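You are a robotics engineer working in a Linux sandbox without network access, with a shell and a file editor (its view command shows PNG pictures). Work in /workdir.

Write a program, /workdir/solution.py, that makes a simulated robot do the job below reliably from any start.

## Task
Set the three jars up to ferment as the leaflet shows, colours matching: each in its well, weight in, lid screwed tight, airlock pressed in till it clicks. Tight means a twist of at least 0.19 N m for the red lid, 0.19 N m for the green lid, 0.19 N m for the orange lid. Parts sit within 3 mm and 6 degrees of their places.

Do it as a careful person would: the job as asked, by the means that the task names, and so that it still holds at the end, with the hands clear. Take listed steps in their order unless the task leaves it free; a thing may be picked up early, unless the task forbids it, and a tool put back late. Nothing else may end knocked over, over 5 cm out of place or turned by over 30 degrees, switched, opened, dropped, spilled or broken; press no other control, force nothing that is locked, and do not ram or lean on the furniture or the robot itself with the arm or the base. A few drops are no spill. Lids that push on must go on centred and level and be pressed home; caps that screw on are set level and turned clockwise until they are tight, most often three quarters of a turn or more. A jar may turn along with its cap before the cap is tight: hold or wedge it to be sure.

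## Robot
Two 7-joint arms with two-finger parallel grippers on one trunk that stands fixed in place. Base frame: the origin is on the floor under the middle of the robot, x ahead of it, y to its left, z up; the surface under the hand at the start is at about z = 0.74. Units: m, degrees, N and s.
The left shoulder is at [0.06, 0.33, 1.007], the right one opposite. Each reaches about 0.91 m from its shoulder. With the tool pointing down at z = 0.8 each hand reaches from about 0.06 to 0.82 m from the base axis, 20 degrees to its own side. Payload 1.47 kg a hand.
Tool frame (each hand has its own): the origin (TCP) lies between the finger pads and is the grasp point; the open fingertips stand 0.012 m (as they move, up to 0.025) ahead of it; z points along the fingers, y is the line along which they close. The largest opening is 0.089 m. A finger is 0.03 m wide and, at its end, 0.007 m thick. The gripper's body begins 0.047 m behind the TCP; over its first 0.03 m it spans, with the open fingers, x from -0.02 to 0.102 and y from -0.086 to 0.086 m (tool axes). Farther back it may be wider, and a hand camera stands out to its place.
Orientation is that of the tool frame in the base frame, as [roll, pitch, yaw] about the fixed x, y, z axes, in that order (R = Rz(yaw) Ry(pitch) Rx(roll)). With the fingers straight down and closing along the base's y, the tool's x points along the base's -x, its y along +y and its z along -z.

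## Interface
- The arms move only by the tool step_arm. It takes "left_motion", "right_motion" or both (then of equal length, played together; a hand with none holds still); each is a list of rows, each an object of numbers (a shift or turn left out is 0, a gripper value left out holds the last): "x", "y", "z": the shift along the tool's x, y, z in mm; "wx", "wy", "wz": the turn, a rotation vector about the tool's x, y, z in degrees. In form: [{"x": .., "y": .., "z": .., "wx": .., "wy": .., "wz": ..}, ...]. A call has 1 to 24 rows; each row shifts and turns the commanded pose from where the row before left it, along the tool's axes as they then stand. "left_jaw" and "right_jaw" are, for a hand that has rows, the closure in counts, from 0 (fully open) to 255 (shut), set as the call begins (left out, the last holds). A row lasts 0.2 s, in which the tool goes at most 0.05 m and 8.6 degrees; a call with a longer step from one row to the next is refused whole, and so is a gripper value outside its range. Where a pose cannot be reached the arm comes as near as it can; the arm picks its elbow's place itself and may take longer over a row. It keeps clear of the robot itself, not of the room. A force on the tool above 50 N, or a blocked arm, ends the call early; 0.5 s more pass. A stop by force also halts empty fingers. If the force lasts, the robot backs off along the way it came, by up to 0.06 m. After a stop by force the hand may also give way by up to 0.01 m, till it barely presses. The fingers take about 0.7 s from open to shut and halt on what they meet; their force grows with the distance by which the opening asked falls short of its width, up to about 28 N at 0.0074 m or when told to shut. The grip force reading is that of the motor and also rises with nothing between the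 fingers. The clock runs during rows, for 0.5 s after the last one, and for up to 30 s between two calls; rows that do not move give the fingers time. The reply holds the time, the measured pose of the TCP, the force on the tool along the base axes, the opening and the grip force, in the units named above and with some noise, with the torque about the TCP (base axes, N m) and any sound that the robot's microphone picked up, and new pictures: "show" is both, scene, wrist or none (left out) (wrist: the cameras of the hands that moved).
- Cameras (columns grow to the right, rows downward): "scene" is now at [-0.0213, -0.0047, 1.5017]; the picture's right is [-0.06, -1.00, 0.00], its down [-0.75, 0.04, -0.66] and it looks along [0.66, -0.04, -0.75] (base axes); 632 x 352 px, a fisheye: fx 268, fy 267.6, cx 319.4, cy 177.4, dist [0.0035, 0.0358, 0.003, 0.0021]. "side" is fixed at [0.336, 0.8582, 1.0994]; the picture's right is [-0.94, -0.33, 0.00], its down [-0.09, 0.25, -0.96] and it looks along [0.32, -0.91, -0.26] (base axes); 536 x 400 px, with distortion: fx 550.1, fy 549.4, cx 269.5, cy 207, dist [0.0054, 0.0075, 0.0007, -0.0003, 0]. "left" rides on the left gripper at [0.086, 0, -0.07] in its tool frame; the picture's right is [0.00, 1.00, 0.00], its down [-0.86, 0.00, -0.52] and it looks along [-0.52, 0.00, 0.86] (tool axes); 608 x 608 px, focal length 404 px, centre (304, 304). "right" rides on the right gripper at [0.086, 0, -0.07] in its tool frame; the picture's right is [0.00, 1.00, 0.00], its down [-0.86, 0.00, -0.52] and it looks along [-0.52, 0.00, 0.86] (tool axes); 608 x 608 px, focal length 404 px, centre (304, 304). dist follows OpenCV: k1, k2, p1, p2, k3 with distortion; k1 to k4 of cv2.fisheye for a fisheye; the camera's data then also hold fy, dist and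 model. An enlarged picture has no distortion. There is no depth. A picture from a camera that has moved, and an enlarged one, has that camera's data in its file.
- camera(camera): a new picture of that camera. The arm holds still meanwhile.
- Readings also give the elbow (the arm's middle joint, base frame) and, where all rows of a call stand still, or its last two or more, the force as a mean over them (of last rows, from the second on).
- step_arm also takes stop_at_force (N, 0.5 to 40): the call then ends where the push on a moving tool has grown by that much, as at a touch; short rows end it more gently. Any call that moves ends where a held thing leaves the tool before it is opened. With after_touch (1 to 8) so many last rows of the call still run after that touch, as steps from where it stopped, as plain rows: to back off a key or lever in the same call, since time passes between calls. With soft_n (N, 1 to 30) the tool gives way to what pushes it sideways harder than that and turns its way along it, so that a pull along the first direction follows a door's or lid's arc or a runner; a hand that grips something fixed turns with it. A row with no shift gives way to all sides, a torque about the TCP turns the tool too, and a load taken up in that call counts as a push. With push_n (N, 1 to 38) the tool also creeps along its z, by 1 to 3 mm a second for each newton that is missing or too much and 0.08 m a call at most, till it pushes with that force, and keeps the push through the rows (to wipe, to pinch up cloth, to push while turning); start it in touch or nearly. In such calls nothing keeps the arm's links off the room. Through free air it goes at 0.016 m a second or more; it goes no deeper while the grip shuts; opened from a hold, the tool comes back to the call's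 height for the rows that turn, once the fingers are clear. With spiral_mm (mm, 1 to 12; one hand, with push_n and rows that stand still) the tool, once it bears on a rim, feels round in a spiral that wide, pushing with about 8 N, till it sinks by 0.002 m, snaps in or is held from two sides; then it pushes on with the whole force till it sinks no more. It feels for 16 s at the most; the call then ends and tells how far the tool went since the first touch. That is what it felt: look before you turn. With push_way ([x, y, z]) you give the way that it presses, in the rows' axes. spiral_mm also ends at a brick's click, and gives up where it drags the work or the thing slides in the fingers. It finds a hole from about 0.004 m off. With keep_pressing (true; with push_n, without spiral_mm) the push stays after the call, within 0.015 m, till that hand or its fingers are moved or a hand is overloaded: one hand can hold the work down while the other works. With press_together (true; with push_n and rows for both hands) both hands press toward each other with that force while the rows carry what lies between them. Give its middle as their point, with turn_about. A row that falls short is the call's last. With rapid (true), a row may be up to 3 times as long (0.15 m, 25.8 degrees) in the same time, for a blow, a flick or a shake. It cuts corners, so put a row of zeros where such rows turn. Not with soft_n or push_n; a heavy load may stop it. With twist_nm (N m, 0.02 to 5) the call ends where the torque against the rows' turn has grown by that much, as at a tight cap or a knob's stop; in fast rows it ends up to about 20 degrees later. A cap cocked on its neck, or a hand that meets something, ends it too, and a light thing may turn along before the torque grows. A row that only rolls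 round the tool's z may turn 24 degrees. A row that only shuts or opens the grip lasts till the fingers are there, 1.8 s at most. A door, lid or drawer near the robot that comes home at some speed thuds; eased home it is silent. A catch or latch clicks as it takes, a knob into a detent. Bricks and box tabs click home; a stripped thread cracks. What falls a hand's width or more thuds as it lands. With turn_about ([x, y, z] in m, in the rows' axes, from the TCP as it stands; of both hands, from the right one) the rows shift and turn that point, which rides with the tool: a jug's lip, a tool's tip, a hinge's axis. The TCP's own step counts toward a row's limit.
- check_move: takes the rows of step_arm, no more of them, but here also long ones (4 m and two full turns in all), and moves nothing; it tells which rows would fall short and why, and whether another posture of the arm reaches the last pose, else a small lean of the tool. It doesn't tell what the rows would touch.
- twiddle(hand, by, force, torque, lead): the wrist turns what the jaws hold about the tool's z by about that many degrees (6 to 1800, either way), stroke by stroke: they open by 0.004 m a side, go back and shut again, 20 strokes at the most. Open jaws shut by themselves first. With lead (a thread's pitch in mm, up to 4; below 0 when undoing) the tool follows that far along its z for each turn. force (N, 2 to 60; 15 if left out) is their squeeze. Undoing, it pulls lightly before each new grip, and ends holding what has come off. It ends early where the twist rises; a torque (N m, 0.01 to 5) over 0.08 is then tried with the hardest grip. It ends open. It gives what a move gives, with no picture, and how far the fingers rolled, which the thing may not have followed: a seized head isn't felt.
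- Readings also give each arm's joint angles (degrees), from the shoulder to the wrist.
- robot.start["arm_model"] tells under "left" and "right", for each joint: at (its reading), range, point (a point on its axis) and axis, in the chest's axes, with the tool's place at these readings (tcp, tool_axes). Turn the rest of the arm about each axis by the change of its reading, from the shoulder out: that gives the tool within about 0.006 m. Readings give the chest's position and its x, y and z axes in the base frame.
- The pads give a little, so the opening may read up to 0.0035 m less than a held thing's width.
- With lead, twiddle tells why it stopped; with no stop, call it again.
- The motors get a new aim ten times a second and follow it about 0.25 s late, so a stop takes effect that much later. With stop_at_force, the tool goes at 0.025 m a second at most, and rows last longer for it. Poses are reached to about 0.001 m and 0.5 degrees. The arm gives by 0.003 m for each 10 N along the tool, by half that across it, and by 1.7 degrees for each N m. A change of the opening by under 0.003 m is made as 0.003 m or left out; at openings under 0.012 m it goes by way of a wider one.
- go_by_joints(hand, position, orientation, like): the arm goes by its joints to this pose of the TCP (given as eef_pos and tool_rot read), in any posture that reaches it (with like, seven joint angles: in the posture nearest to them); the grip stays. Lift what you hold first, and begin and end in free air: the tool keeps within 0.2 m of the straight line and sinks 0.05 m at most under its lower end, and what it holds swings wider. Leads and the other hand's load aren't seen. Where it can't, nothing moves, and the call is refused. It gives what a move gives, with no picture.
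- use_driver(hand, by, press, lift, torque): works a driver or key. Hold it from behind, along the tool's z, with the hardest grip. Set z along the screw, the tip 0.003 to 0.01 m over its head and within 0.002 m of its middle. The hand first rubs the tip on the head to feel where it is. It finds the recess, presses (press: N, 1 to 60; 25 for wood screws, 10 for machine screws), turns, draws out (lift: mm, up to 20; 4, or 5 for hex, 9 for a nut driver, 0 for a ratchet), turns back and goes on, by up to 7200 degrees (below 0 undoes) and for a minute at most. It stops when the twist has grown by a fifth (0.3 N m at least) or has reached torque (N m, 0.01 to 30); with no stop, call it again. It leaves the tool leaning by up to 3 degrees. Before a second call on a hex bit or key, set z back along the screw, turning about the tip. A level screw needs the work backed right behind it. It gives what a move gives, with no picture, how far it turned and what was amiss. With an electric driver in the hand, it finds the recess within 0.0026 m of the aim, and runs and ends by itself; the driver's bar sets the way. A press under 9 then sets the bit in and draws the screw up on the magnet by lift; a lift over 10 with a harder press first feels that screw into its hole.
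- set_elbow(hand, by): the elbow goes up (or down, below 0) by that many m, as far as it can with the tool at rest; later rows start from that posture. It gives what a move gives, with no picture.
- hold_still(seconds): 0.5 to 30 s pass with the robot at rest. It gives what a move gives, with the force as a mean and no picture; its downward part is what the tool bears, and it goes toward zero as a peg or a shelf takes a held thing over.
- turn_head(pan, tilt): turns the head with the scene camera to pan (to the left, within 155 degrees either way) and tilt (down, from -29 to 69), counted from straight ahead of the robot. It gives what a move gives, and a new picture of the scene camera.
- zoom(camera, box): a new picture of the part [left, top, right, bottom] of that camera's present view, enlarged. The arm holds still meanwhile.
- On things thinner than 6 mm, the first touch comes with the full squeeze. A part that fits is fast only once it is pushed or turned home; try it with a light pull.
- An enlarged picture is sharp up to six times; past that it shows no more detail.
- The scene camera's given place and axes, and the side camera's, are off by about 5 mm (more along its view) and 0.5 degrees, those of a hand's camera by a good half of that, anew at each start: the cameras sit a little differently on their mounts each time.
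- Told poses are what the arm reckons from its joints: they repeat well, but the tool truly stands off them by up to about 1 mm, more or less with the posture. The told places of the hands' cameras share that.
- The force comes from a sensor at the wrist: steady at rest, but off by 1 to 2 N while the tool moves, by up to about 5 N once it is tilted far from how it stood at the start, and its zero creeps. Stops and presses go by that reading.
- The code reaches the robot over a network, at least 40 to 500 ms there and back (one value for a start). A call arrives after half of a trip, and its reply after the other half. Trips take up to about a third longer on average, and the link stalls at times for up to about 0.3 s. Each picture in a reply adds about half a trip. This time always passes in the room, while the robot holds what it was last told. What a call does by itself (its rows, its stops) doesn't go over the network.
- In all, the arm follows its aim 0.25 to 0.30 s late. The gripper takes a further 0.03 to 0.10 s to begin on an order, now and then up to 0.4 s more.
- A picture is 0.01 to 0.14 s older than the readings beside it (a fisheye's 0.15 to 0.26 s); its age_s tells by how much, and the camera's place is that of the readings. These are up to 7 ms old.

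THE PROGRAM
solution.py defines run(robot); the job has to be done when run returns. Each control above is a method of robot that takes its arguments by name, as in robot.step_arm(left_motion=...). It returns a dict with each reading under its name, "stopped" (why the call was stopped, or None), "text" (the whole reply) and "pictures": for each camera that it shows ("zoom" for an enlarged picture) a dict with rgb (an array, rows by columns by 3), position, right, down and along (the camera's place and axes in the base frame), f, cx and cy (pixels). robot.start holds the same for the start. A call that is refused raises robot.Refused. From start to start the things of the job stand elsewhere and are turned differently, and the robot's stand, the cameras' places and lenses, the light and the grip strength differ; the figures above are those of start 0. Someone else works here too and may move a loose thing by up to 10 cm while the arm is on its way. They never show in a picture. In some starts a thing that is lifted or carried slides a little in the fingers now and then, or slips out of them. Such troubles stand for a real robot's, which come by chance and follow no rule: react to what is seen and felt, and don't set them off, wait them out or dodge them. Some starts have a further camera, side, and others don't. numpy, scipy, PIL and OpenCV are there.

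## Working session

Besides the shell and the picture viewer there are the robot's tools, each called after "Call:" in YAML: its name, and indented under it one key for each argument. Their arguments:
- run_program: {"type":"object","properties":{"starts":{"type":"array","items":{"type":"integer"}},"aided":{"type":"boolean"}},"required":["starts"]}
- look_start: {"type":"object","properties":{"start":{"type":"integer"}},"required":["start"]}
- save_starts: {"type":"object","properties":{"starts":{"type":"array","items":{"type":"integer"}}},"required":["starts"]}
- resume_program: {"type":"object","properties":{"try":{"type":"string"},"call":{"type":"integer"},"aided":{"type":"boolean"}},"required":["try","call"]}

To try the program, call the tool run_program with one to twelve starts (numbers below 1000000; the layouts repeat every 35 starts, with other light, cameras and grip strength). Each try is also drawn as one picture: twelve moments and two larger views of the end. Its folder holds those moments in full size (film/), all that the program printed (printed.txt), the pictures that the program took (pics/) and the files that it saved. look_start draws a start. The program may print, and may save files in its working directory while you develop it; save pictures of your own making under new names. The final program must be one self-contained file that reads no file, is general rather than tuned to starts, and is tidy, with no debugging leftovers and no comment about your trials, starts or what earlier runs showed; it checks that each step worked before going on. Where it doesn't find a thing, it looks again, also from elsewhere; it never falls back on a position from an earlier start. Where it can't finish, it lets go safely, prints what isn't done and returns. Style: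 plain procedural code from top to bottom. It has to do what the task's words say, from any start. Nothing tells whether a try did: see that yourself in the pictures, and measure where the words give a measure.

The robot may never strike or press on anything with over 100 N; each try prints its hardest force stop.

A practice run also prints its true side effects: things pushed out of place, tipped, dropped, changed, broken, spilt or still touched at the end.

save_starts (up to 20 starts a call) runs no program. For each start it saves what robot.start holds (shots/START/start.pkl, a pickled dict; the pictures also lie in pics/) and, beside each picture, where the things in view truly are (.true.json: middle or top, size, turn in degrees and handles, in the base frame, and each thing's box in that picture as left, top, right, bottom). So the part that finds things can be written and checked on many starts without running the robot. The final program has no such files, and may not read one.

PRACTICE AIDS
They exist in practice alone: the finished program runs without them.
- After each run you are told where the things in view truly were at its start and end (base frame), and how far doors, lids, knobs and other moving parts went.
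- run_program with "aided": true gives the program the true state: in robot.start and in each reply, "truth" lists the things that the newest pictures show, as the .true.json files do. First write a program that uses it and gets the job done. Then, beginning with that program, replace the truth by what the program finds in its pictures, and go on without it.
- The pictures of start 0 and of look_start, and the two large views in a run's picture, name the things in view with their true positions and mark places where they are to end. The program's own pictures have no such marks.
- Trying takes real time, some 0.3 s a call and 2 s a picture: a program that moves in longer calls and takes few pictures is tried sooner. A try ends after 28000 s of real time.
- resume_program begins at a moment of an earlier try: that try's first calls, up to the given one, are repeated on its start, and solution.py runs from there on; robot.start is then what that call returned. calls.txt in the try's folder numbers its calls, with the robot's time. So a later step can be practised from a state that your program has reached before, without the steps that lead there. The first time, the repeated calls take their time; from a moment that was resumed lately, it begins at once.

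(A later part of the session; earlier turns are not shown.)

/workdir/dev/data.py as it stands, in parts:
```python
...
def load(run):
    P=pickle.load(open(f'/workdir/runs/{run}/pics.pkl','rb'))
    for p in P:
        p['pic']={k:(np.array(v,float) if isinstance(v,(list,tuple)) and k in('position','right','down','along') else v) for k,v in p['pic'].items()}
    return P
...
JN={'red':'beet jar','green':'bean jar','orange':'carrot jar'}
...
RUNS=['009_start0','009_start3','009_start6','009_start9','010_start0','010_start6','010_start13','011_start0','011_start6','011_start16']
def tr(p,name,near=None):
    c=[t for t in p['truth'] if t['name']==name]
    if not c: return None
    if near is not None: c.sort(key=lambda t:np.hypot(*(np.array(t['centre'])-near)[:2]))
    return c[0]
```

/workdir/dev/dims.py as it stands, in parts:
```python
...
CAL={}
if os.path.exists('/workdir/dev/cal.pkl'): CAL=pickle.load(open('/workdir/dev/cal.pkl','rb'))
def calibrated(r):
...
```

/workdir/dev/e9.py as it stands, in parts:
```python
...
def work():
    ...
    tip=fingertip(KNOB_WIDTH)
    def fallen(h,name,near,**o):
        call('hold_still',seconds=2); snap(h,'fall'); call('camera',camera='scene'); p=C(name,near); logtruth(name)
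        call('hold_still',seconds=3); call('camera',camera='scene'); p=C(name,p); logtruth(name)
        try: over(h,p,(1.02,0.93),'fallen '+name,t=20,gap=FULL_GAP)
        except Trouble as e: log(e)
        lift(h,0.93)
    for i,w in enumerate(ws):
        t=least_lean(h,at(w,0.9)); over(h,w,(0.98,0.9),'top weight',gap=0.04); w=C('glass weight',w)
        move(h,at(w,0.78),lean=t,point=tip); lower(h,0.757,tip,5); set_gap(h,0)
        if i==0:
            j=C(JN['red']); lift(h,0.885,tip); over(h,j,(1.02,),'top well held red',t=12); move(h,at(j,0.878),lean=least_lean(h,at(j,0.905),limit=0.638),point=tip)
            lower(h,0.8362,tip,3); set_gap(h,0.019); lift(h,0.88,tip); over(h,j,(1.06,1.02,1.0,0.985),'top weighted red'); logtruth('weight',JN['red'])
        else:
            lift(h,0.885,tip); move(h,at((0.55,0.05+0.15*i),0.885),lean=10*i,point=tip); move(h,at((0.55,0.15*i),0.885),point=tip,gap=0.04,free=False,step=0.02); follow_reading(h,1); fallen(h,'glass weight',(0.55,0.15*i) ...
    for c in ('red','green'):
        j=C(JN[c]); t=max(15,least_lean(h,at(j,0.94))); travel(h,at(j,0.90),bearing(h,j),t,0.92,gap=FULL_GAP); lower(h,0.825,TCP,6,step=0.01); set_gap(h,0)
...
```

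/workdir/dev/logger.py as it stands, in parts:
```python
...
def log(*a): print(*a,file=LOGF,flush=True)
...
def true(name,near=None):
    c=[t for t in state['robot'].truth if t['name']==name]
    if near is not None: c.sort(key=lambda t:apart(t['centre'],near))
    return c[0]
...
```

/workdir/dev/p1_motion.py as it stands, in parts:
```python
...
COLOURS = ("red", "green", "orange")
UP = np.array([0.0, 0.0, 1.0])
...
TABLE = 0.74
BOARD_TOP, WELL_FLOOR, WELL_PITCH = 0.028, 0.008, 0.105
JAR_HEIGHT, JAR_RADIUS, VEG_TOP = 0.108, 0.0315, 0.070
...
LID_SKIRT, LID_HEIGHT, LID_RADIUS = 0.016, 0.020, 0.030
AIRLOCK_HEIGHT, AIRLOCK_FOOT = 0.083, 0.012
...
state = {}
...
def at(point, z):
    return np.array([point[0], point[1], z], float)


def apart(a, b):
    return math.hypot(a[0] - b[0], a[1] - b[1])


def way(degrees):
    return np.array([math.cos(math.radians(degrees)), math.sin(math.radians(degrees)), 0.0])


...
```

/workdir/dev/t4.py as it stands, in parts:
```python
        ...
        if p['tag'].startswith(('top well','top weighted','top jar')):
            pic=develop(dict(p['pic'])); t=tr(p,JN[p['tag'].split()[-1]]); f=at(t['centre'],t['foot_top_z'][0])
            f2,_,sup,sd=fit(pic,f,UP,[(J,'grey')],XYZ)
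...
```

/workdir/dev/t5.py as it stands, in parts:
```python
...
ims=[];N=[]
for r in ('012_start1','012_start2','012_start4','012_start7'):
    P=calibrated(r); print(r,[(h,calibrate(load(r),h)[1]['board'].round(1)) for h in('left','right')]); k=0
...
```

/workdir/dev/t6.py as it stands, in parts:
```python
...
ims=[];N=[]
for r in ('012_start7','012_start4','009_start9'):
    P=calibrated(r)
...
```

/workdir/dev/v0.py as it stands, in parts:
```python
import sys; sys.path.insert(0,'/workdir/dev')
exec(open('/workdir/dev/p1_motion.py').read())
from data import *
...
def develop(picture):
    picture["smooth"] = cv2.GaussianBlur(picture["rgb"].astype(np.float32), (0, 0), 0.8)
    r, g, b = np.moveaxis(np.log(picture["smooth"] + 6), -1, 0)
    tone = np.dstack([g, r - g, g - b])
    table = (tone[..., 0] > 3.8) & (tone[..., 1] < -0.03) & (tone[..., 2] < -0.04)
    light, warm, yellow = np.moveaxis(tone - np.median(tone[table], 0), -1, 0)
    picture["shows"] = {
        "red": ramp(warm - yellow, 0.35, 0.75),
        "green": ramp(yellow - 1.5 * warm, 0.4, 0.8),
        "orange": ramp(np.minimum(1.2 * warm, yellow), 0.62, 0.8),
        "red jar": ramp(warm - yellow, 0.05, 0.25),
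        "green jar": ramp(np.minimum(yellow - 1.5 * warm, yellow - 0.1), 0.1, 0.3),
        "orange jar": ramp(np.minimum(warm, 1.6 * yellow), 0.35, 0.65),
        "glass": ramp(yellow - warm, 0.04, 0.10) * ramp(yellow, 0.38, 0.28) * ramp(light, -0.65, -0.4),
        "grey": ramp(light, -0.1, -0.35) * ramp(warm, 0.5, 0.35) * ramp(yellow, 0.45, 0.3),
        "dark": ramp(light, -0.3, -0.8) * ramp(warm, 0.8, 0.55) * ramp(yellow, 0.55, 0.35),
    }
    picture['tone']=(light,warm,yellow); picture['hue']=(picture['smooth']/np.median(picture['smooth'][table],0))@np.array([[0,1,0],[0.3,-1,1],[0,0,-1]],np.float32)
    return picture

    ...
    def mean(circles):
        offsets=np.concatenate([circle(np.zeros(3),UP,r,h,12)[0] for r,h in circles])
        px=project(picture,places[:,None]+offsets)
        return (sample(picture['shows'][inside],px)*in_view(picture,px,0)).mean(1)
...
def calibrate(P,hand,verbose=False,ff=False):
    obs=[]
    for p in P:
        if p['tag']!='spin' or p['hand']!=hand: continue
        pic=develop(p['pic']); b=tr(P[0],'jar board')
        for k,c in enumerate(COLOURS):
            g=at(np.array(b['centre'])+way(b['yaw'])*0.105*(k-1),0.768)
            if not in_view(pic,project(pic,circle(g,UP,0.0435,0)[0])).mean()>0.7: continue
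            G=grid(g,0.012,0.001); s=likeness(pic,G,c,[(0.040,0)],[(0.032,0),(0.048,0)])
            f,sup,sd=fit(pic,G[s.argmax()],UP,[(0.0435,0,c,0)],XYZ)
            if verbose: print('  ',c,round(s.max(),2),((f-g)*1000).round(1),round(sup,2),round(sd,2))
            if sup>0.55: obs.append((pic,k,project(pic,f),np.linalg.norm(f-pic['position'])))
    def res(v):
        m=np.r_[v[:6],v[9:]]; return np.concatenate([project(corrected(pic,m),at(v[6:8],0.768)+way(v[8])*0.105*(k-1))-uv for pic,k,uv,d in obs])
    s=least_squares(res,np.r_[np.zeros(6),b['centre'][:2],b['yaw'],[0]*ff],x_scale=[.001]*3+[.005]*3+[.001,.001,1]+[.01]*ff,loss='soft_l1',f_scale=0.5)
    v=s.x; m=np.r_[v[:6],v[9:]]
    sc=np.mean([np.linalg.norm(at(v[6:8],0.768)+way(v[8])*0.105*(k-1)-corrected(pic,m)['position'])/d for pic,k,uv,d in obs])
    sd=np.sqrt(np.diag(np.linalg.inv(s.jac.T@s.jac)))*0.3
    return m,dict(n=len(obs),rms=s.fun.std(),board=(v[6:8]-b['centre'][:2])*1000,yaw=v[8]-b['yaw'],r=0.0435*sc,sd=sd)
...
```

View /workdir/dev/m.png

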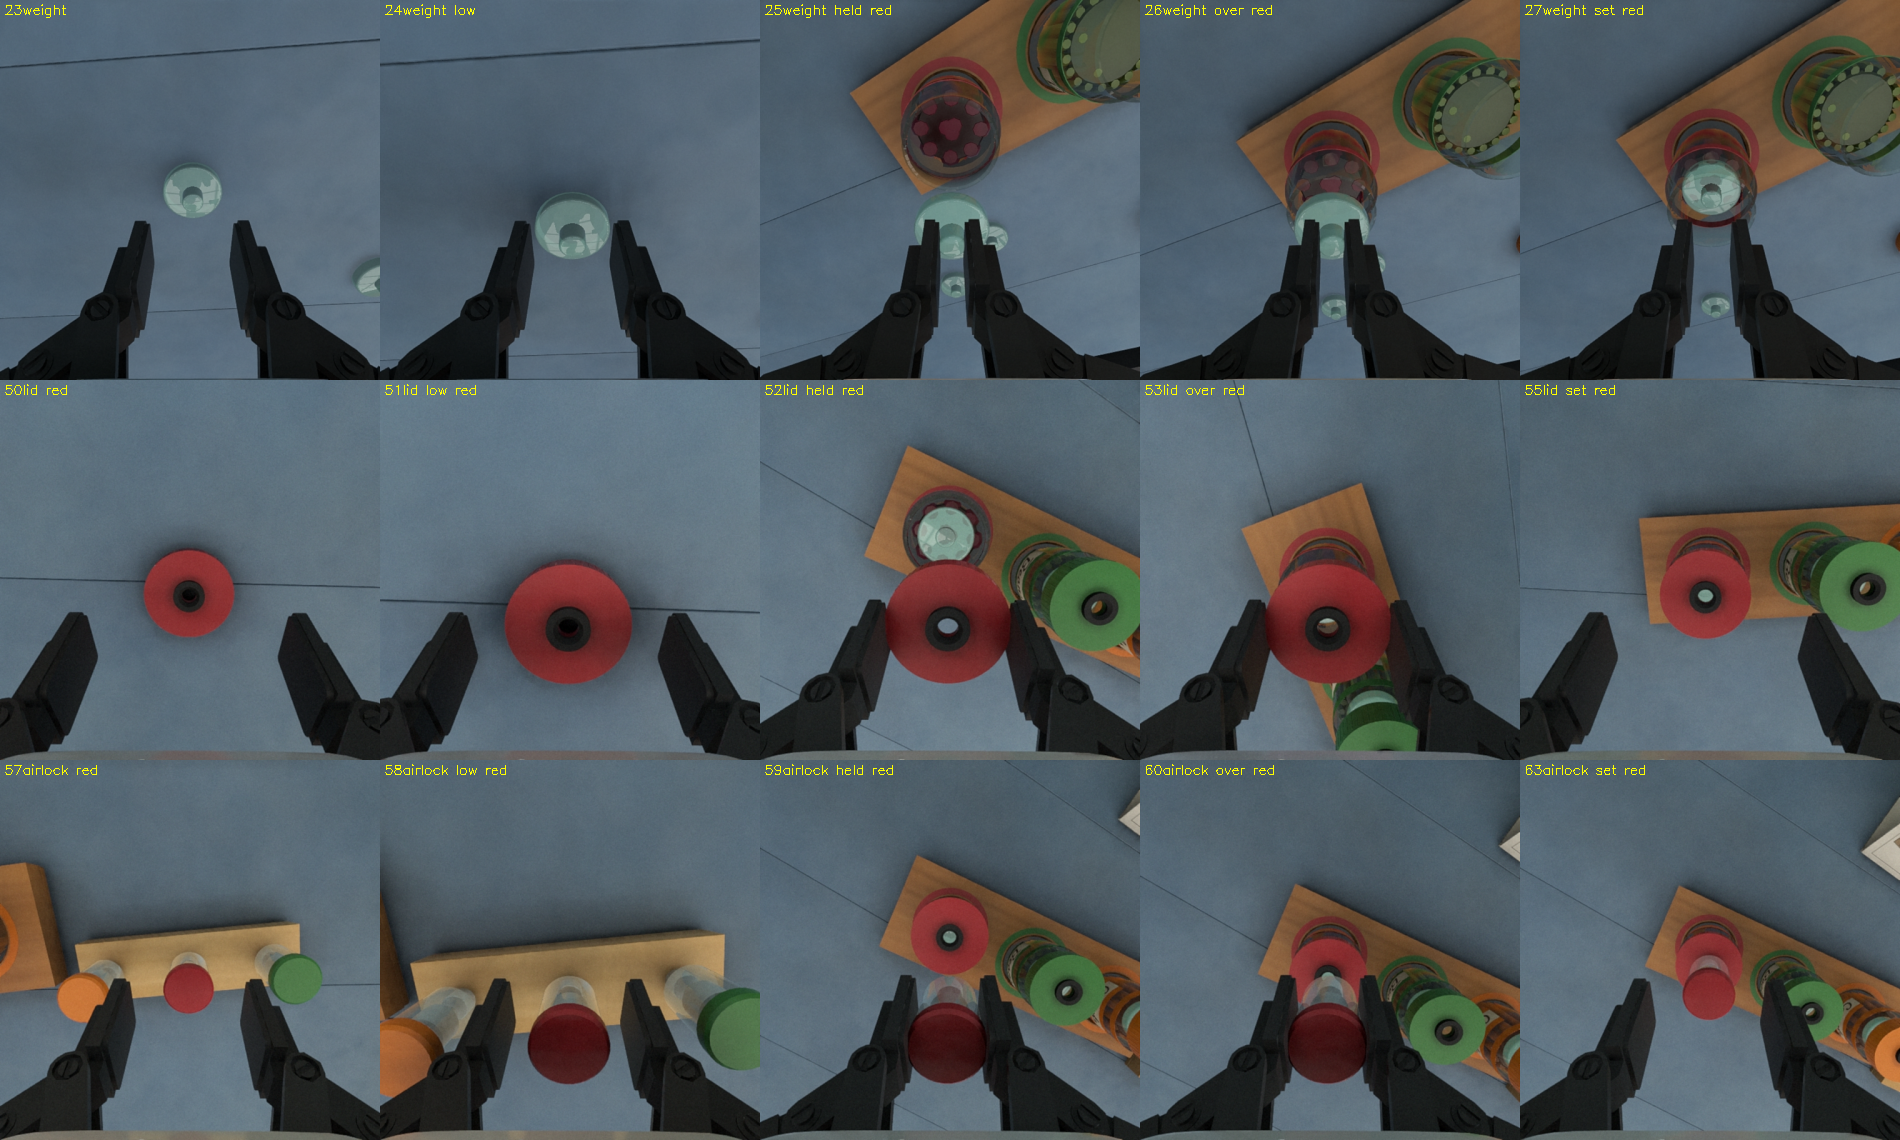

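```bash
cd /workdir/dev && cat > p2_vision.py <<'EOF'


# ---------------------------------------------------------------------------------------- seeing

# A thing is a dict of kind, colour, foot and axis. Its shape is a list of convex turned parts:
# (radius, height above the foot) pairs, and the look of that part, with {} for the thing's colour.
RING = [(0.0429, 0.0)], "{}"
BAND = [(0.0310, 0.0775), (0.0310, 0.0845)], "{} jar"
GLASS = [(0.0309, 0.005), (0.0309, 0.087), (0.0266, 0.108)], "grey"
DISC = [(0.0194, 0.0), (0.02055, 0.0012), (0.02055, 0.0088), (0.0194, 0.010)], "glass"
SKIRT = [(0.03025, 0.0), (0.03025, 0.0158)], "{}"
GROMMET = [(0.0104, 0.016), (0.0104, 0.020)], "dark"
CAP = [(0.0165, 0.075), (0.0165, 0.081), (0.0145, 0.083)], "{}"
SHAPE = {
    "well": [RING, ([(0.036, 0.0002)], None)],
    "jar": [([(0.027, 0.004), (0.027, 0.070)], "{} jar"), BAND],
    "weight": [DISC, ([(0.007, 0.010), (0.007, 0.022)], "glass")],
    "lid": [SKIRT, GROMMET],
    "airlock": [CAP, ([(0.014, 0.038), (0.014, 0.075)], "white"), ([(0.008, 0.016), (0.008, 0.038)], "white"),
                ([(0.0045, 0.0), (0.0045, 0.016)], "white")],
}
EDGES = {"well": [RING], "jar": [BAND], "weight": [DISC], "lid": [SKIRT, GROMMET], "airlock": [CAP]}
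# The tilts at which a thing comes to rest, each with the height of its foot above the table.
RESTS = {
    "well": [(0, BOARD_TOP)],
    "jar": [(0, 0.0), (90, JAR_RADIUS), (180, JAR_HEIGHT)],
    "weight": [(0, 0.0), (90, 0.021), (139, 0.021), (180, 0.022)],
    "lid": [(0, 0.0), (90, LID_RADIUS), (180, 0.020)],
    "airlock": [(0, AIRLOCK_FOOT), (0, 0.0), (88, 0.014), (180, AIRLOCK_HEIGHT)],
}


def ramp(values, low, high):
    return np.clip((values - low) / (high - low), 0.0, 1.0)


def develop(taken, camera):
    """Adds to a picture how much each pixel has of each look, judged against the colour of the table."""
    picture = {key: np.array(taken[key], float) for key in ("position", "right", "down", "along", "f", "cx", "cy")}
    smooth = cv2.GaussianBlur(taken["rgb"].astype(np.float32), (0, 0), 0.8)
    if camera not in state["table"]:
        lit = smooth[smooth[..., 1] > 0.6 * np.median(smooth[..., 1])]
        blue = np.log((lit[:, 2] + 6) / (lit[:, 0] + 6))
        state["table"][camera] = np.median(lit[abs(blue - np.percentile(blue, 80)) < 0.12], 0)
    r, g, b = np.moveaxis(np.log((smooth + 6) / (state["table"][camera] + 6)), -1, 0)
    light, warm, yellow = g, r - g, g - b
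    picture["hue"] = smooth / state["table"][camera] @ np.array([[0, 1, 0], [0.3, -1, 1], [0, 0, -1]], np.float32)
    picture["shows"] = {
        "red": ramp(warm - yellow, 0.35, 0.75),
        "green": ramp(yellow - 1.5 * warm, 0.4, 0.8),
        "orange": ramp(np.minimum(1.2 * warm, yellow), 0.62, 0.8),
        "red jar": ramp(warm - yellow, 0.05, 0.25),
        "green jar": ramp(np.minimum(yellow - 1.5 * warm, yellow - 0.1), 0.1, 0.3),
        "orange jar": ramp(np.minimum(warm, 1.6 * yellow), 0.35, 0.65),
        "glass": ramp(yellow - warm, 0.04, 0.10) * ramp(yellow, 0.38, 0.28) * ramp(light, -0.65, -0.4),
        "grey": ramp(light, -0.1, -0.35) * ramp(warm, 0.5, 0.35) * ramp(yellow, 0.45, 0.3),
        "white": ramp(light, 0.0, 0.2) * ramp(warm, 0.03, 0.08) * ramp(warm + yellow, 0.75, 0.55),
        "dark": ramp(light, -0.3, -0.8) * ramp(warm, 0.8, 0.55) * ramp(yellow, 0.55, 0.35),
    }
    return picture


def remounted(picture, mount):
    """The picture with its camera shifted and turned, in the camera's own axes."""
    axes = np.stack([picture["right"], picture["down"], picture["along"]], 1)
    right, down, along = (axes @ Rotation.from_rotvec(mount[3:]).as_matrix()).T
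    return dict(picture, position=picture["position"] + axes @ mount[:3], right=right, down=down, along=along)


def project(picture, points):
    ray = points - picture["position"]
    flat = np.stack([ray @ picture["right"], ray @ picture["down"]], -1) / np.maximum(ray @ picture["along"], 0.02)[..., None]
    return flat * picture["f"] + [picture["cx"], picture["cy"]]


def in_view(picture, pixels, margin):
    return ((pixels > margin) & (pixels < np.array(picture["hue"].shape[1::-1]) - margin)).all(-1)


def sample(image, pixels):
    return cv2.remap(image, (pixels - 0.5).astype(np.float32), None, cv2.INTER_LINEAR)


def across(axis):
    """Two unit vectors square to the axis and to each other."""
    first = np.cross(axis, [0.6, 0.8, 0.01] if abs(axis[2]) > 0.5 else UP)
    first /= np.linalg.norm(first)
    return np.array([first, np.cross(axis, first)])


def surface(thing, profile, count=72):
    angles = np.arange(count) * 2 * np.pi / count
    outward = np.stack([np.cos(angles), np.sin(angles)], 1) @ across(thing["axis"])
    return np.concatenate([thing["foot"] + height * thing["axis"] + radius * outward for radius, height in profile])


def middle(thing):
    """The middle of a thing's main part."""
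    return thing["foot"] + thing["axis"] * np.mean([height for _, height in SHAPE[thing["kind"]][0][0]])


def likeness(picture, thing, shifts):
    """How well the picture shows the thing, from 0 to 1, at each of these shifts of its place."""
    centre = project(picture, middle(thing))
    spots = project(picture, middle(thing) + shifts)
    if not in_view(picture, spots, -40).any():
        return np.zeros(len(shifts))
    parts = [(surface(thing, profile, 24), look and look.format(thing["colour"])) for profile, look in SHAPE[thing["kind"]]]
    parts.sort(key=lambda part: part[0].mean(0) @ (picture["position"] - middle(thing)))
    looks = [None] + sorted({look for _, look in parts if look})
    size = max(np.abs(project(picture, points) - centre).max() for points, _ in parts)
    scale = min(1.0, 40 / size)
    border = int(size * scale / 6) + 2
    half = int(size * scale) + border + 1
    drawing = np.zeros((2 * half + 1, 2 * half + 1), np.uint8)
    for points, look in parts:
        corners = np.round(((project(picture, points) - centre) * scale + half) * 16).astype(np.int32)
        cv2.fillConvexPoly(drawing, cv2.convexHull(corners), looks.index(look), shift=4)
    spots = np.clip(spots, -200, 850) * scale
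    corner = spots.min(0) - half - 1
    window = np.array([[scale, 0, scale / 2 - corner[0]], [0, scale, scale / 2 - corner[1]]])
    extent = tuple(int(v) for v in spots.max(0) - corner + half + 3)
    answers = []
    for number, look in enumerate(looks):
        inside = (drawing == number).astype(np.float32)
        if look and inside.sum() > 0.04 * np.count_nonzero(drawing):
            around = cv2.dilate(inside, cv2.getStructuringElement(cv2.MORPH_ELLIPSE, (2 * border + 1,) * 2)) - inside
            seen = cv2.warpAffine(picture["shows"][look], window, extent)
            answers.append(cv2.matchTemplate(seen, inside / inside.sum() - around / around.sum(), cv2.TM_CCORR))
    return sample(np.mean(answers, 0), (spots - corner - half + 0.5)[:, None])[:, 0]


def grid(half, step, axes=np.eye(3)[:2]):
    line = np.arange(-round(half / step), round(half / step) + 1) * step
    return np.stack(np.meshgrid(*[line] * len(axes)), -1).reshape(-1, len(axes)) @ axes


def search(pictures, poses, shifts):
    """The pose, with one of the shifts, that the pictures show best. It comes with its score."""
    best = None
    for pose in poses:
        scores = np.mean([likeness(picture, pose, shifts) for picture in pictures], 0) * (1.0 if pose["axis"][2] > 0.9 else 0.85)
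        if best is None or scores.max() > best["score"]:
            best = dict(pose, foot=pose["foot"] + shifts[scores.argmax()], score=float(scores.max()))
    return best


def posed(thing, place, axis):
    """The thing with the middle of its main part at this place."""
    thing = dict(thing, axis=axis)
    return dict(thing, foot=thing["foot"] + place - middle(thing))


def resting_poses(thing, picture, pixel, floor=TABLE):
    """All the ways in which the thing could lie at this spot of the picture."""
    ray = picture["along"] + (np.array(pixel) - [picture["cx"], picture["cy"]]) / picture["f"] @ [picture["right"], picture["down"]]
    poses = []
    for tilt, height in RESTS[thing["kind"]]:
        for heading in range(0, 360, 20) if tilt % 180 else [0]:
            axis = UP * math.cos(math.radians(tilt)) + way(heading) * math.sin(math.radians(tilt))
            z = middle(dict(thing, foot=UP * (floor + height), axis=axis))[2]
            poses.append(posed(thing, picture["position"] + ray * (z - picture["position"][2]) / ray[2], axis))
    return poses


def sightings(picture, thing):
    """The places on the table where the picture shows something like the thing, the likeliest first."""
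    shown = picture["shows"][SHAPE[thing["kind"]][0][1].format(thing["colour"])]
    reach = 0.02 * picture["f"] / (picture["position"][2] - TABLE)
    crowd = cv2.GaussianBlur(shown, (0, 0), reach / 2)
    peaks = (crowd > 0.2) & (crowd >= cv2.dilate(crowd, np.ones((int(reach) * 2 + 1,) * 2, np.uint8)))
    found = []
    for pixel in cv2.connectedComponentsWithStats(peaks.astype(np.uint8))[3][1:]:
        poses = resting_poses(thing, picture, pixel)
        if on_table(poses[0]["foot"]):
            pose = search([picture], poses, grid(0.048 if thing["kind"] == "well" else 0.03, 0.002))
            found.append(search([picture], [pose], grid(0.006, 0.001)))
    return sorted(found, key=lambda pose: -pose["score"])


def on_table(point):
    return 0.33 < point[0] < 0.97 and abs(point[1]) < 0.66


def find_edges(picture, thing, part, reach):
    """Pairs points of a part's outline with the edges that lie within so many pixels across it."""
    points = surface(thing, part[0])
    hull = cv2.convexHull(project(picture, points).astype(np.float32), returnPoints=False)[:, 0]
    loop = points[np.append(hull, hull[0])]
    run = np.append(0, np.cumsum(np.linalg.norm(np.diff(project(picture, loop), axis=0), axis=1)))
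    points = np.stack([np.interp(np.arange(OUTLINE_POINTS) * run[-1] / OUTLINE_POINTS, run, column) for column in loop.T], 1)
    pixels = project(picture, points)
    normals = (np.roll(pixels, -1, 0) - np.roll(pixels, 1, 0)) @ [[0, -1], [1, 0]]
    normals /= np.linalg.norm(normals, axis=1, keepdims=True)
    steps = np.arange(-reach - 3, reach + 3.1, 0.5)
    lines = pixels[:, None] + steps[:, None] * normals[:, None]
    hues, own = sample(picture["hue"], lines), sample(picture["shows"][part[1].format(thing["colour"])], lines)
    change = np.linalg.norm(hues[:, 7:-3] - hues[:, 3:-7], axis=2)
    ends = own[:, :-10] - own[:, 10:]
    rows = np.arange(OUTLINE_POINTS)
    best = 1 + (change * (0.1 + np.maximum(ends, 0)))[:, 1:-1].argmax(1)
    for _ in range(2):
        best = np.clip(best + np.argmax([change[rows, best + k] for k in (-1, 0, 1)], 0) - 1, 1, change.shape[1] - 2)
    before, peak, after = (change[rows, best + k] for k in (-1, 0, 1))
    fine = 0.5 * (before - after) / np.minimum(before + after - 2 * peak, -1e-6)
    edges = pixels + (steps[best + 5] + 0.5 * np.clip(fine, -1, 1))[:, None] * normals
    clear = in_view(picture, pixels, reach + 4) & (peak > 0.025) & (peak >= np.maximum(before, after)) & (ends[rows, best] > 0.15)
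    return points[clear], normals[clear], edges[clear]


def fit(picture, thing, shifts=np.eye(3), turns=(), parts=None, reaches=(8, 4, 2)):
    """Shifts and turns the thing till its outline lies on the picture's edges. Support is the share of it that does."""
    parts, turns = parts or EDGES[thing["kind"]], 30 * np.reshape(turns, (-1, 3))
    for reach in reaches:
        points, normals, edges = map(np.concatenate, zip(*(find_edges(picture, thing, part, reach) for part in parts)))
        if len(points) < 12:
            return dict(thing, support=0.0)
        rates = np.concatenate([np.repeat(shifts[:, None], len(points), 1), np.cross(turns[:, None], points - middle(thing))])
        solved = least_squares(lambda amounts: ((project(picture, points + np.tensordot(amounts, rates, 1)) - edges) * normals).sum(1),
                               np.zeros(len(rates)), loss="cauchy", f_scale=reach / 6, x_scale=0.001)
        thing = posed(thing, middle(thing) + solved.x[:len(shifts)] @ shifts,
                      Rotation.from_rotvec(solved.x[len(shifts):] @ turns).apply(thing["axis"]))
    return dict(thing, support=np.count_nonzero(abs(solved.fun) < 0.8) / OUTLINE_POINTS / len(parts))
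EOF
sed -i 's/^EDGES = \(.*\)$/EDGES = \1\nOUTLINE_POINTS = 90/' p2_vision.py
cat > off.py <<'EOF'
import sys,time,collections,pickle,os; sys.path.insert(0,'/workdir/dev')
for f in ('p1_motion','p2_vision'): exec(open(f'/workdir/dev/{f}.py').read())
from data import load,sheet,tr,tool,JN,RUNS
np.set_printoptions(precision=4,suppress=True,linewidth=200)
R12=['012_start1','012_start2','012_start4','012_start7']
CAL=pickle.load(open('/workdir/dev/cal.pkl','rb'))
def T(kind,c=None,foot=np.zeros(3),axis=UP): return dict(kind=kind,colour=c,foot=np.array(foot,float),axis=axis)
def tname(kind,c): return {'jar':JN.get(c),'weight':'glass weight'}.get(kind) or f'{c} {kind}'
def truth(p,kind,c,near=None):
    if kind=='well':
        b=tr(p,'jar board'); return b and T(kind,c,at(np.array(b['centre'])+way(b['yaw'])*0.105*(COLOURS.index(c)-1),0.768))
    o=tr(p,tname(kind,c),near)
    return o and dict(T(kind,c,at(o['centre'],o['foot_top_z'][0])),tilt=o['tilt'],centre=np.array(o['centre']),yaw=o['yaw'])
def opened(r):
    P=load(r); state['table']={}
    for h in('scene','left','right'): develop(next(p for p in P if p['hand']==h)['pic'],h)
    return P
def dev(r,p):
    pic=develop(p['pic'],p['hand'])
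    if p['hand']!='scene': pic=remounted(pic,CAL[r,p['hand']])
    pic['rgb']=p['pic']['rgb']; return pic
def draw(pic,things,gain=1.3,parts=None):
    im=cv2.convertScaleAbs(pic['rgb'],alpha=gain)
    for t in things:
        for prof,_ in parts or SHAPE[t['kind']]:
            h=cv2.convexHull(np.round((project(pic,surface(t,prof))-0.5)*16).astype(np.int32)); cv2.polylines(im,[h],True,(255,255,0),1,cv2.LINE_AA,4)
    return im
EOF
cat > t7.py <<'EOF'
from off import *
print([k for k in CAL if '012' in k[0]])
ims=[];n=[]
for r in('012_start7',):
    P=opened(r); p=next(p for p in P if p['tag']=='fell'); pic=dev(r,p); print(state['table'])
    for k in ('red','green','orange','red jar','green jar','orange jar','glass','white','dark'):
        ims.append(np.dstack([(pic['shows'][k][100:500]*255).astype(np.uint8)]*3)); n.append(k)
T_=[cv2.putText(np.ascontiguousarray(i),k,(4,14),0,0.5,(0,255,255),1) for i,k in zip(ims,n)]
cv2.imwrite('m.png',np.vstack([np.hstack(T_[i:i+3]) for i in (0,3,6)]))
EOF
python3 t7.py
```

```text
[('012_start7', 'left'), ('012_start7', 'right'), ('012_start4', 'left'), ('012_start4', 'right'), ('012_start1', 'left'), ('012_start1', 'right'), ('012_start2', 'left'), ('012_start2', 'right')]
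{'scene': array([69.4275, 81.2417, 91.0307], dtype=float32), 'left': array([77.5033, 88.4608, 97.1266], dtype=float32), 'right': array([ 85.6661,  98.7485, 109.2631], dtype=float32)}
```

View /workdir/dev/m.png

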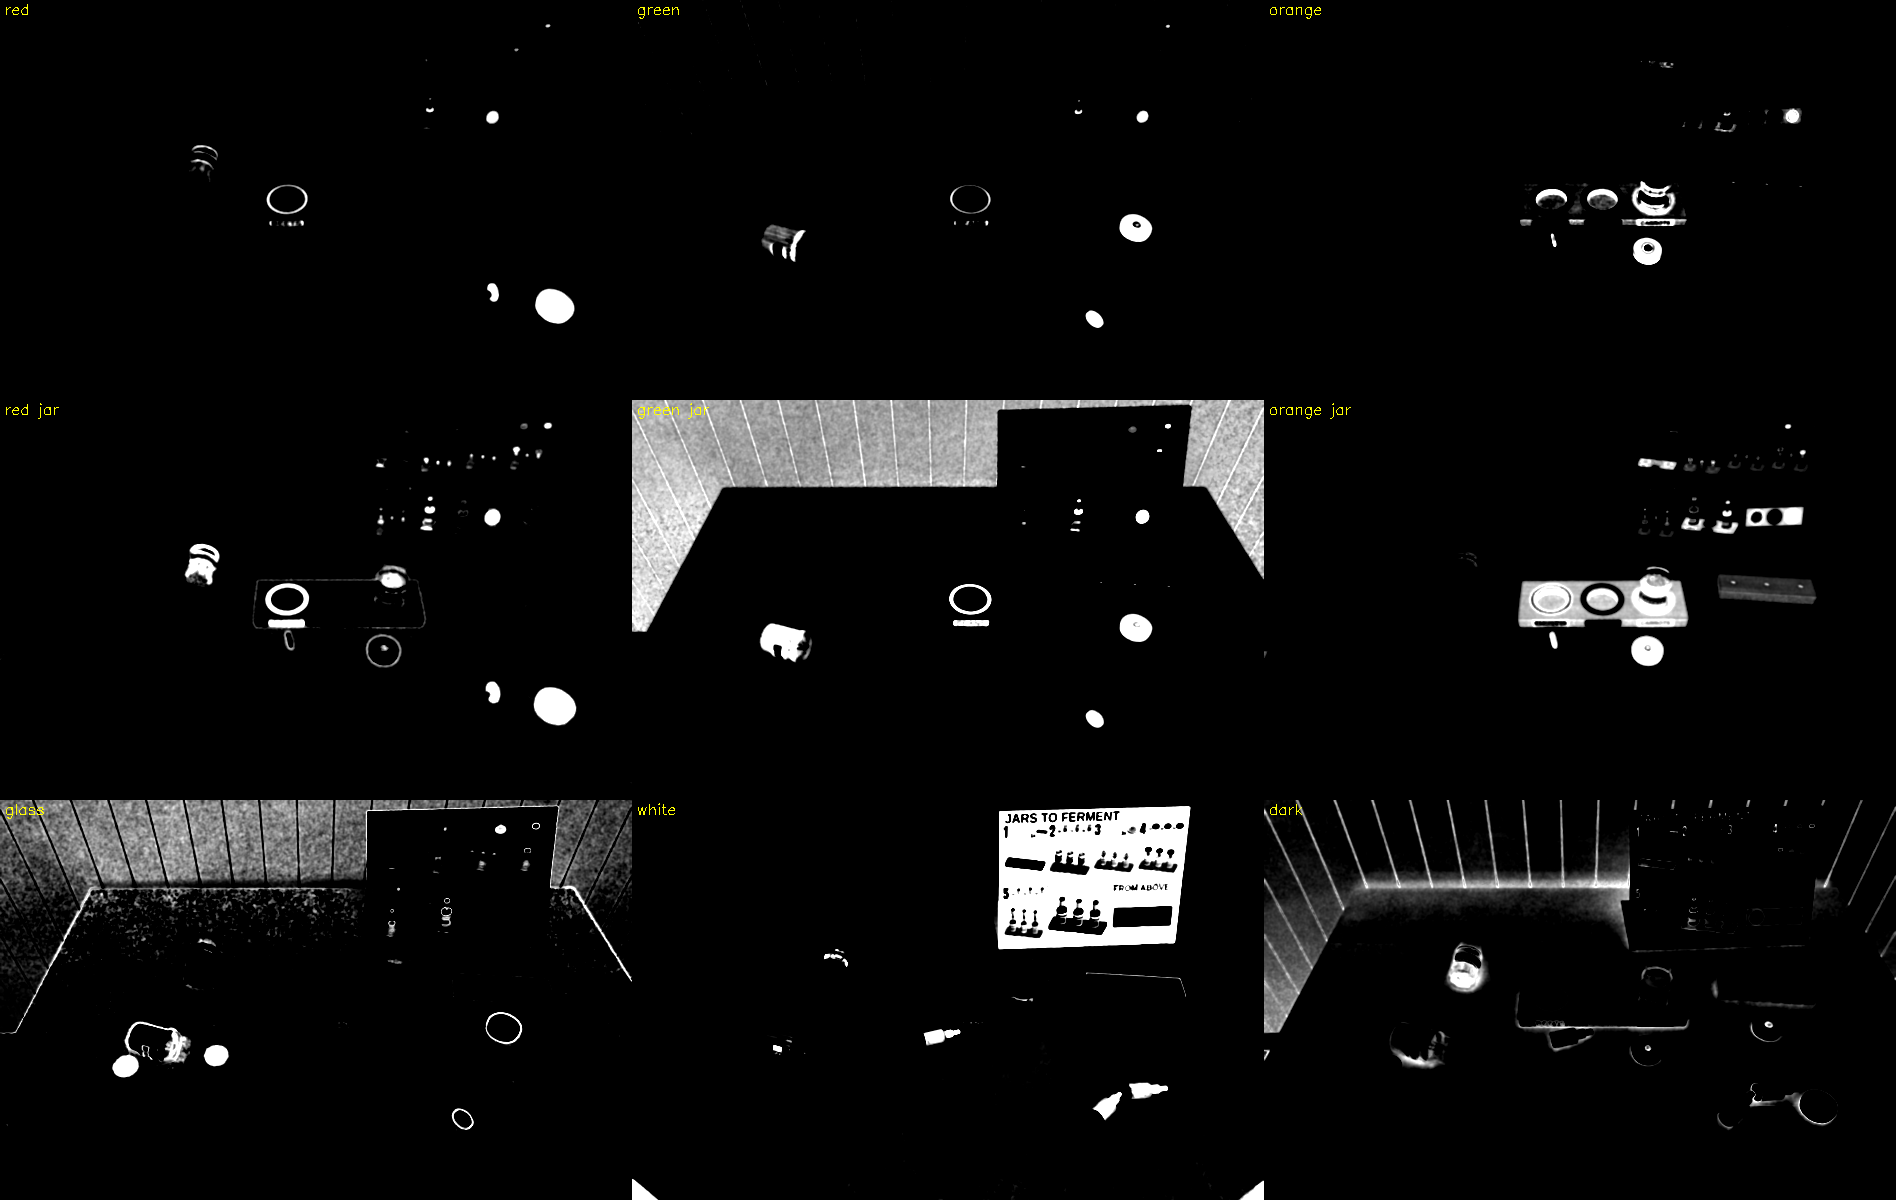

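```bash
cd /workdir/dev && cat > t8.py <<'EOF'
from off import *
tags=sys.argv[1].split(',')
S=collections.defaultdict(list); t0=time.time()
for r in RUNS[:4]+RUNS[6:7]+RUNS[9:]+R12:
    P=opened(r); pics=[dev(r,p) for p in P if p['tag'] in tags]; p0=dict(truth=[t for p in P[:3] for t in p['truth']] or P[3]['truth'])
    # truth of the start from the shots
    import json,glob
    s=r.split('start')[1]; J=json.load(open(f'/workdir/shots/{s}/pics/000_scene.true.json')); J=J if isinstance(J,list) else J.get('things',J)
    for f in glob.glob(f'/workdir/shots/{s}/pics/*.true.json'):
        k=json.load(open(f)); J=J+(k if isinstance(k,list) else k['things'])
    p0=dict(truth=J)
    for kind in SHAPE:
        for c in (COLOURS if kind!='weight' else [None]):
            F=sorted([f for pic in pics for f in sightings(pic,T(kind,c))],key=lambda f:-f['score'])
            good=[];bad=[]
            for f in F:
                t=truth(p0,kind,c,f['foot'])
                (good if t and apart(middle(f),t['foot'])<0.03 else bad).append((f,t))
            if not good: print(r,kind,c,'MISSING'); continue
            f,t=good[0]
            if f['axis'][2]<0.9: print(r,kind,c,'posture',f['axis'])
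            S[kind,c].append([f['score'],bad[0][0]['score'] if bad else 0,*(f['foot']-t['foot'])*1000])
            if bad and bad[0][0]['score']>f['score']-0.1: print(r,kind,c,'close',round(f['score'],2),round(bad[0][0]['score'],2),bad[0][0]['foot'],bad[0][0]['axis'])
print(time.time()-t0)
for k,v in S.items():
    v=np.array(v); print(k,'score %.2f..%.2f false max %.2f'%(v[:,0].min(),v[:,0].max(),v[:,1].max()),'err',v[:,2:].mean(0).round(1),np.abs(v[:,2:]).max(0).round(1))
EOF
ls ../shots/0 ../shots/0/pics; python3 t8.py headL,headR
```

```text
../shots/0:
pics
start.pkl

../shots/0/pics:
000_left.json
000_left.png
000_left.true.json
000_right.json
000_right.png
000_right.true.json
000_scene.json
000_scene.png
000_scene.true.json
000_side.json
000_side.png
000_side.true.json
009_start0 well red MISSING
009_start0 well green MISSING
009_start0 jar red close 0.53 0.51 [ 0.5183 -0.421   0.74  ] [0. 0. 1.]
009_start0 jar green close 0.53 0.46 [ 0.549  -0.3601  0.7715] [0.5   0.866 0.   ]
009_start0 lid red posture [ 0.  0. -1.]
009_start0 lid green posture [ 0.  0. -1.]
009_start0 lid orange posture [ 0.9397 -0.342   0.    ]
009_start0 airlock red MISSING
009_start0 airlock green close 0.5 0.47 [ 0.8982 -0.4551  0.74  ] [0. 0. 1.]
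009_start0 airlock orange MISSING
009_start3 well red MISSING
009_start3 well green MISSING
009_start3 jar red close 0.62 0.54 [ 0.4027 -0.384   0.74  ] [0. 0. 1.]
009_start3 lid red posture [ 0.  0. -1.]
009_start3 lid green posture [ 0.  0. -1.]
009_start6 well red MISSING
009_start6 well green MISSING
009_start6 jar red close 0.61 0.55 [ 0.408  -0.2836  0.74  ] [0. 0. 1.]
009_start6 jar orange close 0.62 0.55 [ 0.7019 -0.1057  0.74  ] [0. 0. 1.]
009_start6 lid red posture [ 0.  0. -1.]
009_start6 lid green posture [ 0.  0. -1.]
009_start9 well red MISSING
009_start9 well green MISSING
009_start9 jar red close 0.6 0.53 [ 0.3903 -0.3379  0.74  ] [0. 0. 1.]
009_start9 jar orange close 0.52 0.43 [ 0.4813 -0.205   0.74  ] [0. 0. 1.]
009_start9 lid red posture [ 0.  0. -1.]
009_start9 lid green posture [ 0.  0. -1.]
009_start9 airlock red close 0.48 0.51 [ 0.851  -0.2473  0.74  ] [0. 0. 1.]
009_start9 airlock green close 0.47 0.44 [ 0.8469 -0.2906  0.74  ] [0. 0. 1.]
009_start9 airlock orange MISSING
010_start13 well red MISSING
010_start13 well green MISSING
010_start13 jar red close 0.54 0.53 [ 0.5304 -0.4419  0.7715] [0.5   0.866 0.   ]
010_start13 lid red posture [ 0.  0. -1.]
010_start13 airlock red close 0.48 0.51 [ 0.8701 -0.2876  0.74  ] [0. 0. 1.]
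010_start13 airlock green close 0.47 0.46 [ 0.8733 -0.3296  0.74  ] [0. 0. 1.]
010_start13 airlock orange close 0.41 0.47 [ 0.8598 -0.3626  0.752 ] [0. 0. 1.]
011_start16 well green MISSING
011_start16 jar red close 0.51 0.54 [ 0.4816 -0.3852  0.7715] [0.5   0.866 0.   ]
011_start16 jar orange close 0.63 0.54 [ 0.6462 -0.1002  0.74  ] [0. 0. 1.]
011_start16 lid red posture [ 0.  0. -1.]
012_start1 well red MISSING
012_start1 well green MISSING
012_start1 jar red close 0.6 0.54 [ 0.473  -0.3634  0.7715] [0.5   0.866 0.   ]
012_start1 lid red posture [ 0.  0. -1.]
012_start1 lid green posture [ 0.  0. -1.]
012_start1 lid orange posture [ 0.9397 -0.342   0.    ]
012_start1 airlock red close 0.53 0.48 [ 0.8403 -0.2853  0.752 ] [0. 0. 1.]
012_start1 airlock green close 0.52 0.48 [ 0.8613 -0.3312  0.74  ] [0. 0. 1.]
012_start1 airlock orange close 0.48 0.49 [ 0.8502 -0.3634  0.752 ] [0. 0. 1.]
012_start2 well red MISSING
012_start2 well green MISSING
012_start2 jar red close 0.59 0.52 [ 0.52   -0.444   0.7715] [0.5   0.866 0.   ]
012_start2 lid red MISSING
012_start4 well red MISSING
012_start4 well green MISSING
012_start4 jar red close 0.64 0.54 [ 0.571  -0.468   0.7715] [0.5   0.866 0.   ]
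012_start4 lid red posture [ 0.  0. -1.]
012_start4 lid green posture [ 0.  0. -1.]
012_start4 lid orange posture [ 0.9397 -0.342   0.    ]
012_start4 airlock red close 0.55 0.47 [ 0.8127 -0.4407  0.752 ] [0. 0. 1.]
012_start4 airlock orange MISSING
012_start7 well red MISSING
012_start7 well green MISSING
012_start7 lid red posture [ 0.  0. -1.]
012_start7 lid green posture [ 0.  0. -1.]
012_start7 lid orange posture [ 0.9397 -0.342   0.    ]
38.11615180969238
('well', 'orange') score 0.62..0.69 false max 0.20 err [0.8 1.2 0. ] [14.4  7.8  0. ]
('jar', 'red') score 0.51..0.64 false max 0.55 err [1.5 1.3 0. ] [24.  10.7  0. ]
('jar', 'green') score 0.53..0.66 false max 0.47 err [-0.8  0.4  0. ] [22.2  8.6  0. ]
('jar', 'orange') score 0.52..0.63 false max 0.55 err [-0.2  0.7 -0. ] [17.8  8.5  0. ]
('weight', None) score 0.88..0.92 false max 0.41 err [1.4 1.9 0. ] [12.3  7.9  0. ]
('lid', 'red') score 0.73..0.75 false max 0.38 err [-1.9  3.4 20. ] [14.9 10.7 20. ]
('lid', 'green') score 0.71..0.77 false max 0.38 err [-1.4  2.9 14. ] [14.1  9.8 20. ]
('lid', 'orange') score 0.60..0.67 false max 0.43 err [-8.8  5.  12. ] [34.9 12.3 30. ]
('airlock', 'green') score 0.47..0.72 false max 0.48 err [ 12.8  -6.5 -12. ] [22.9 15.8 12. ]
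('airlock', 'red') score 0.48..0.73 false max 0.51 err [ 11.8  -4.5 -12. ] [18.8 12.5 12. ]
('airlock', 'orange') score 0.41..0.67 false max 0.49 err [ 11.1  -2.4 -12. ] [18.5 11.7 12. ]
('well', 'red') score 0.77..0.77 false max 0.16 err [1.8 8.1 0. ] [1.8 8.1 0. ]
```

```bash
cd /workdir/dev && python3 - <<'EOF'
s=open('p2_vision.py').read()
s=s.replace('''"dark": ramp(light, -0.3, -0.8) * ramp(warm, 0.8, 0.55) * ramp(yellow, 0.55, 0.35),''','''"dark": ramp(np.maximum(r, g), -0.15, -0.6),''')
a=s.index('def sightings'); b=s.index('def on_table')
s=s[:a]+'''def papers(picture):
    """The outlines of large white patches: what is drawn on the leaflet is no part."""
    least = (0.1 * picture["f"] / (picture["position"][2] - TABLE)) ** 2 / 2
    outlines = cv2.findContours((picture["shows"]["white"] > 0.5).astype(np.uint8), cv2.RETR_EXTERNAL, cv2.CHAIN_APPROX_SIMPLE)[0]
    return [cv2.convexHull(outline) for outline in outlines if cv2.contourArea(outline) > least]


def sightings(picture, thing):
    """The places on the table where the picture shows something like the thing."""
    shown = picture["shows"][SHAPE[thing["kind"]][0][1].format(thing["colour"])].copy()
    for outline in papers(picture):
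        cv2.fillConvexPoly(shown, outline, 0.0)
    reach = 0.02 * picture["f"] / (picture["position"][2] - TABLE)
    crowd = cv2.GaussianBlur(shown, (0, 0), reach / 2)
    peaks = (crowd > 0.06) & (crowd >= cv2.dilate(crowd, np.ones((int(reach) * 2 + 1,) * 2, np.uint8)))
    found = []
    for pixel in cv2.connectedComponentsWithStats(peaks.astype(np.uint8))[3][1:]:
        poses = resting_poses(thing, picture, pixel)
        if on_table(poses[0]["foot"]):
            pose = search([picture], poses, grid(0.048 if thing["kind"] == "well" else 0.03, 0.002))
            found.append(search([picture], [pose], grid(0.006, 0.001)))
    return found


'''+s[b:]
open('p2_vision.py','w').write(s)
EOF
python3 t8.py headL,headR | grep -v 'jar .* close'
```

```text
009_start0 airlock red MISSING
009_start0 airlock orange MISSING
009_start9 airlock orange MISSING
012_start4 airlock orange MISSING
35.911404609680176
('well', 'red') score 0.68..0.82 false max 0.21 err [1.3 1.3 0. ] [14.8  8.1  0. ]
('well', 'green') score 0.62..0.77 false max 0.19 err [0.9 1.3 0. ] [15.4  7.6  0. ]
('well', 'orange') score 0.62..0.69 false max 0.20 err [0.8 1.2 0. ] [14.4  7.8  0. ]
('jar', 'red') score 0.51..0.64 false max 0.55 err [1.5 1.3 0. ] [24.  10.7  0. ]
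('jar', 'green') score 0.53..0.66 false max 0.47 err [-0.8  0.4  0. ] [22.2  8.6  0. ]
('jar', 'orange') score 0.52..0.63 false max 0.55 err [-0.2  0.7 -0. ] [17.8  8.5  0. ]
('weight', None) score 0.88..0.92 false max 0.41 err [1.4 1.9 0. ] [12.3  7.9  0. ]
('lid', 'red') score 0.77..0.82 false max 0.38 err [ 0.4  1.7 -0. ] [11.8  8.7  0. ]
('lid', 'green') score 0.84..0.88 false max 0.38 err [0.2 1.7 0. ] [12.1  8.3  0. ]
('lid', 'orange') score 0.68..0.75 false max 0.43 err [0.8 1.5 0. ] [11.5  8.6  0. ]
('airlock', 'green') score 0.47..0.72 false max 0.33 err [ 12.8  -6.5 -12. ] [22.9 15.8 12. ]
('airlock', 'red') score 0.48..0.73 false max 0.31 err [ 11.9  -4.6 -12. ] [18.8 13.  12. ]
('airlock', 'orange') score 0.41..0.67 false max 0.37 err [ 11.   -2.3 -12. ] [18.5 10.9 12. ]
```

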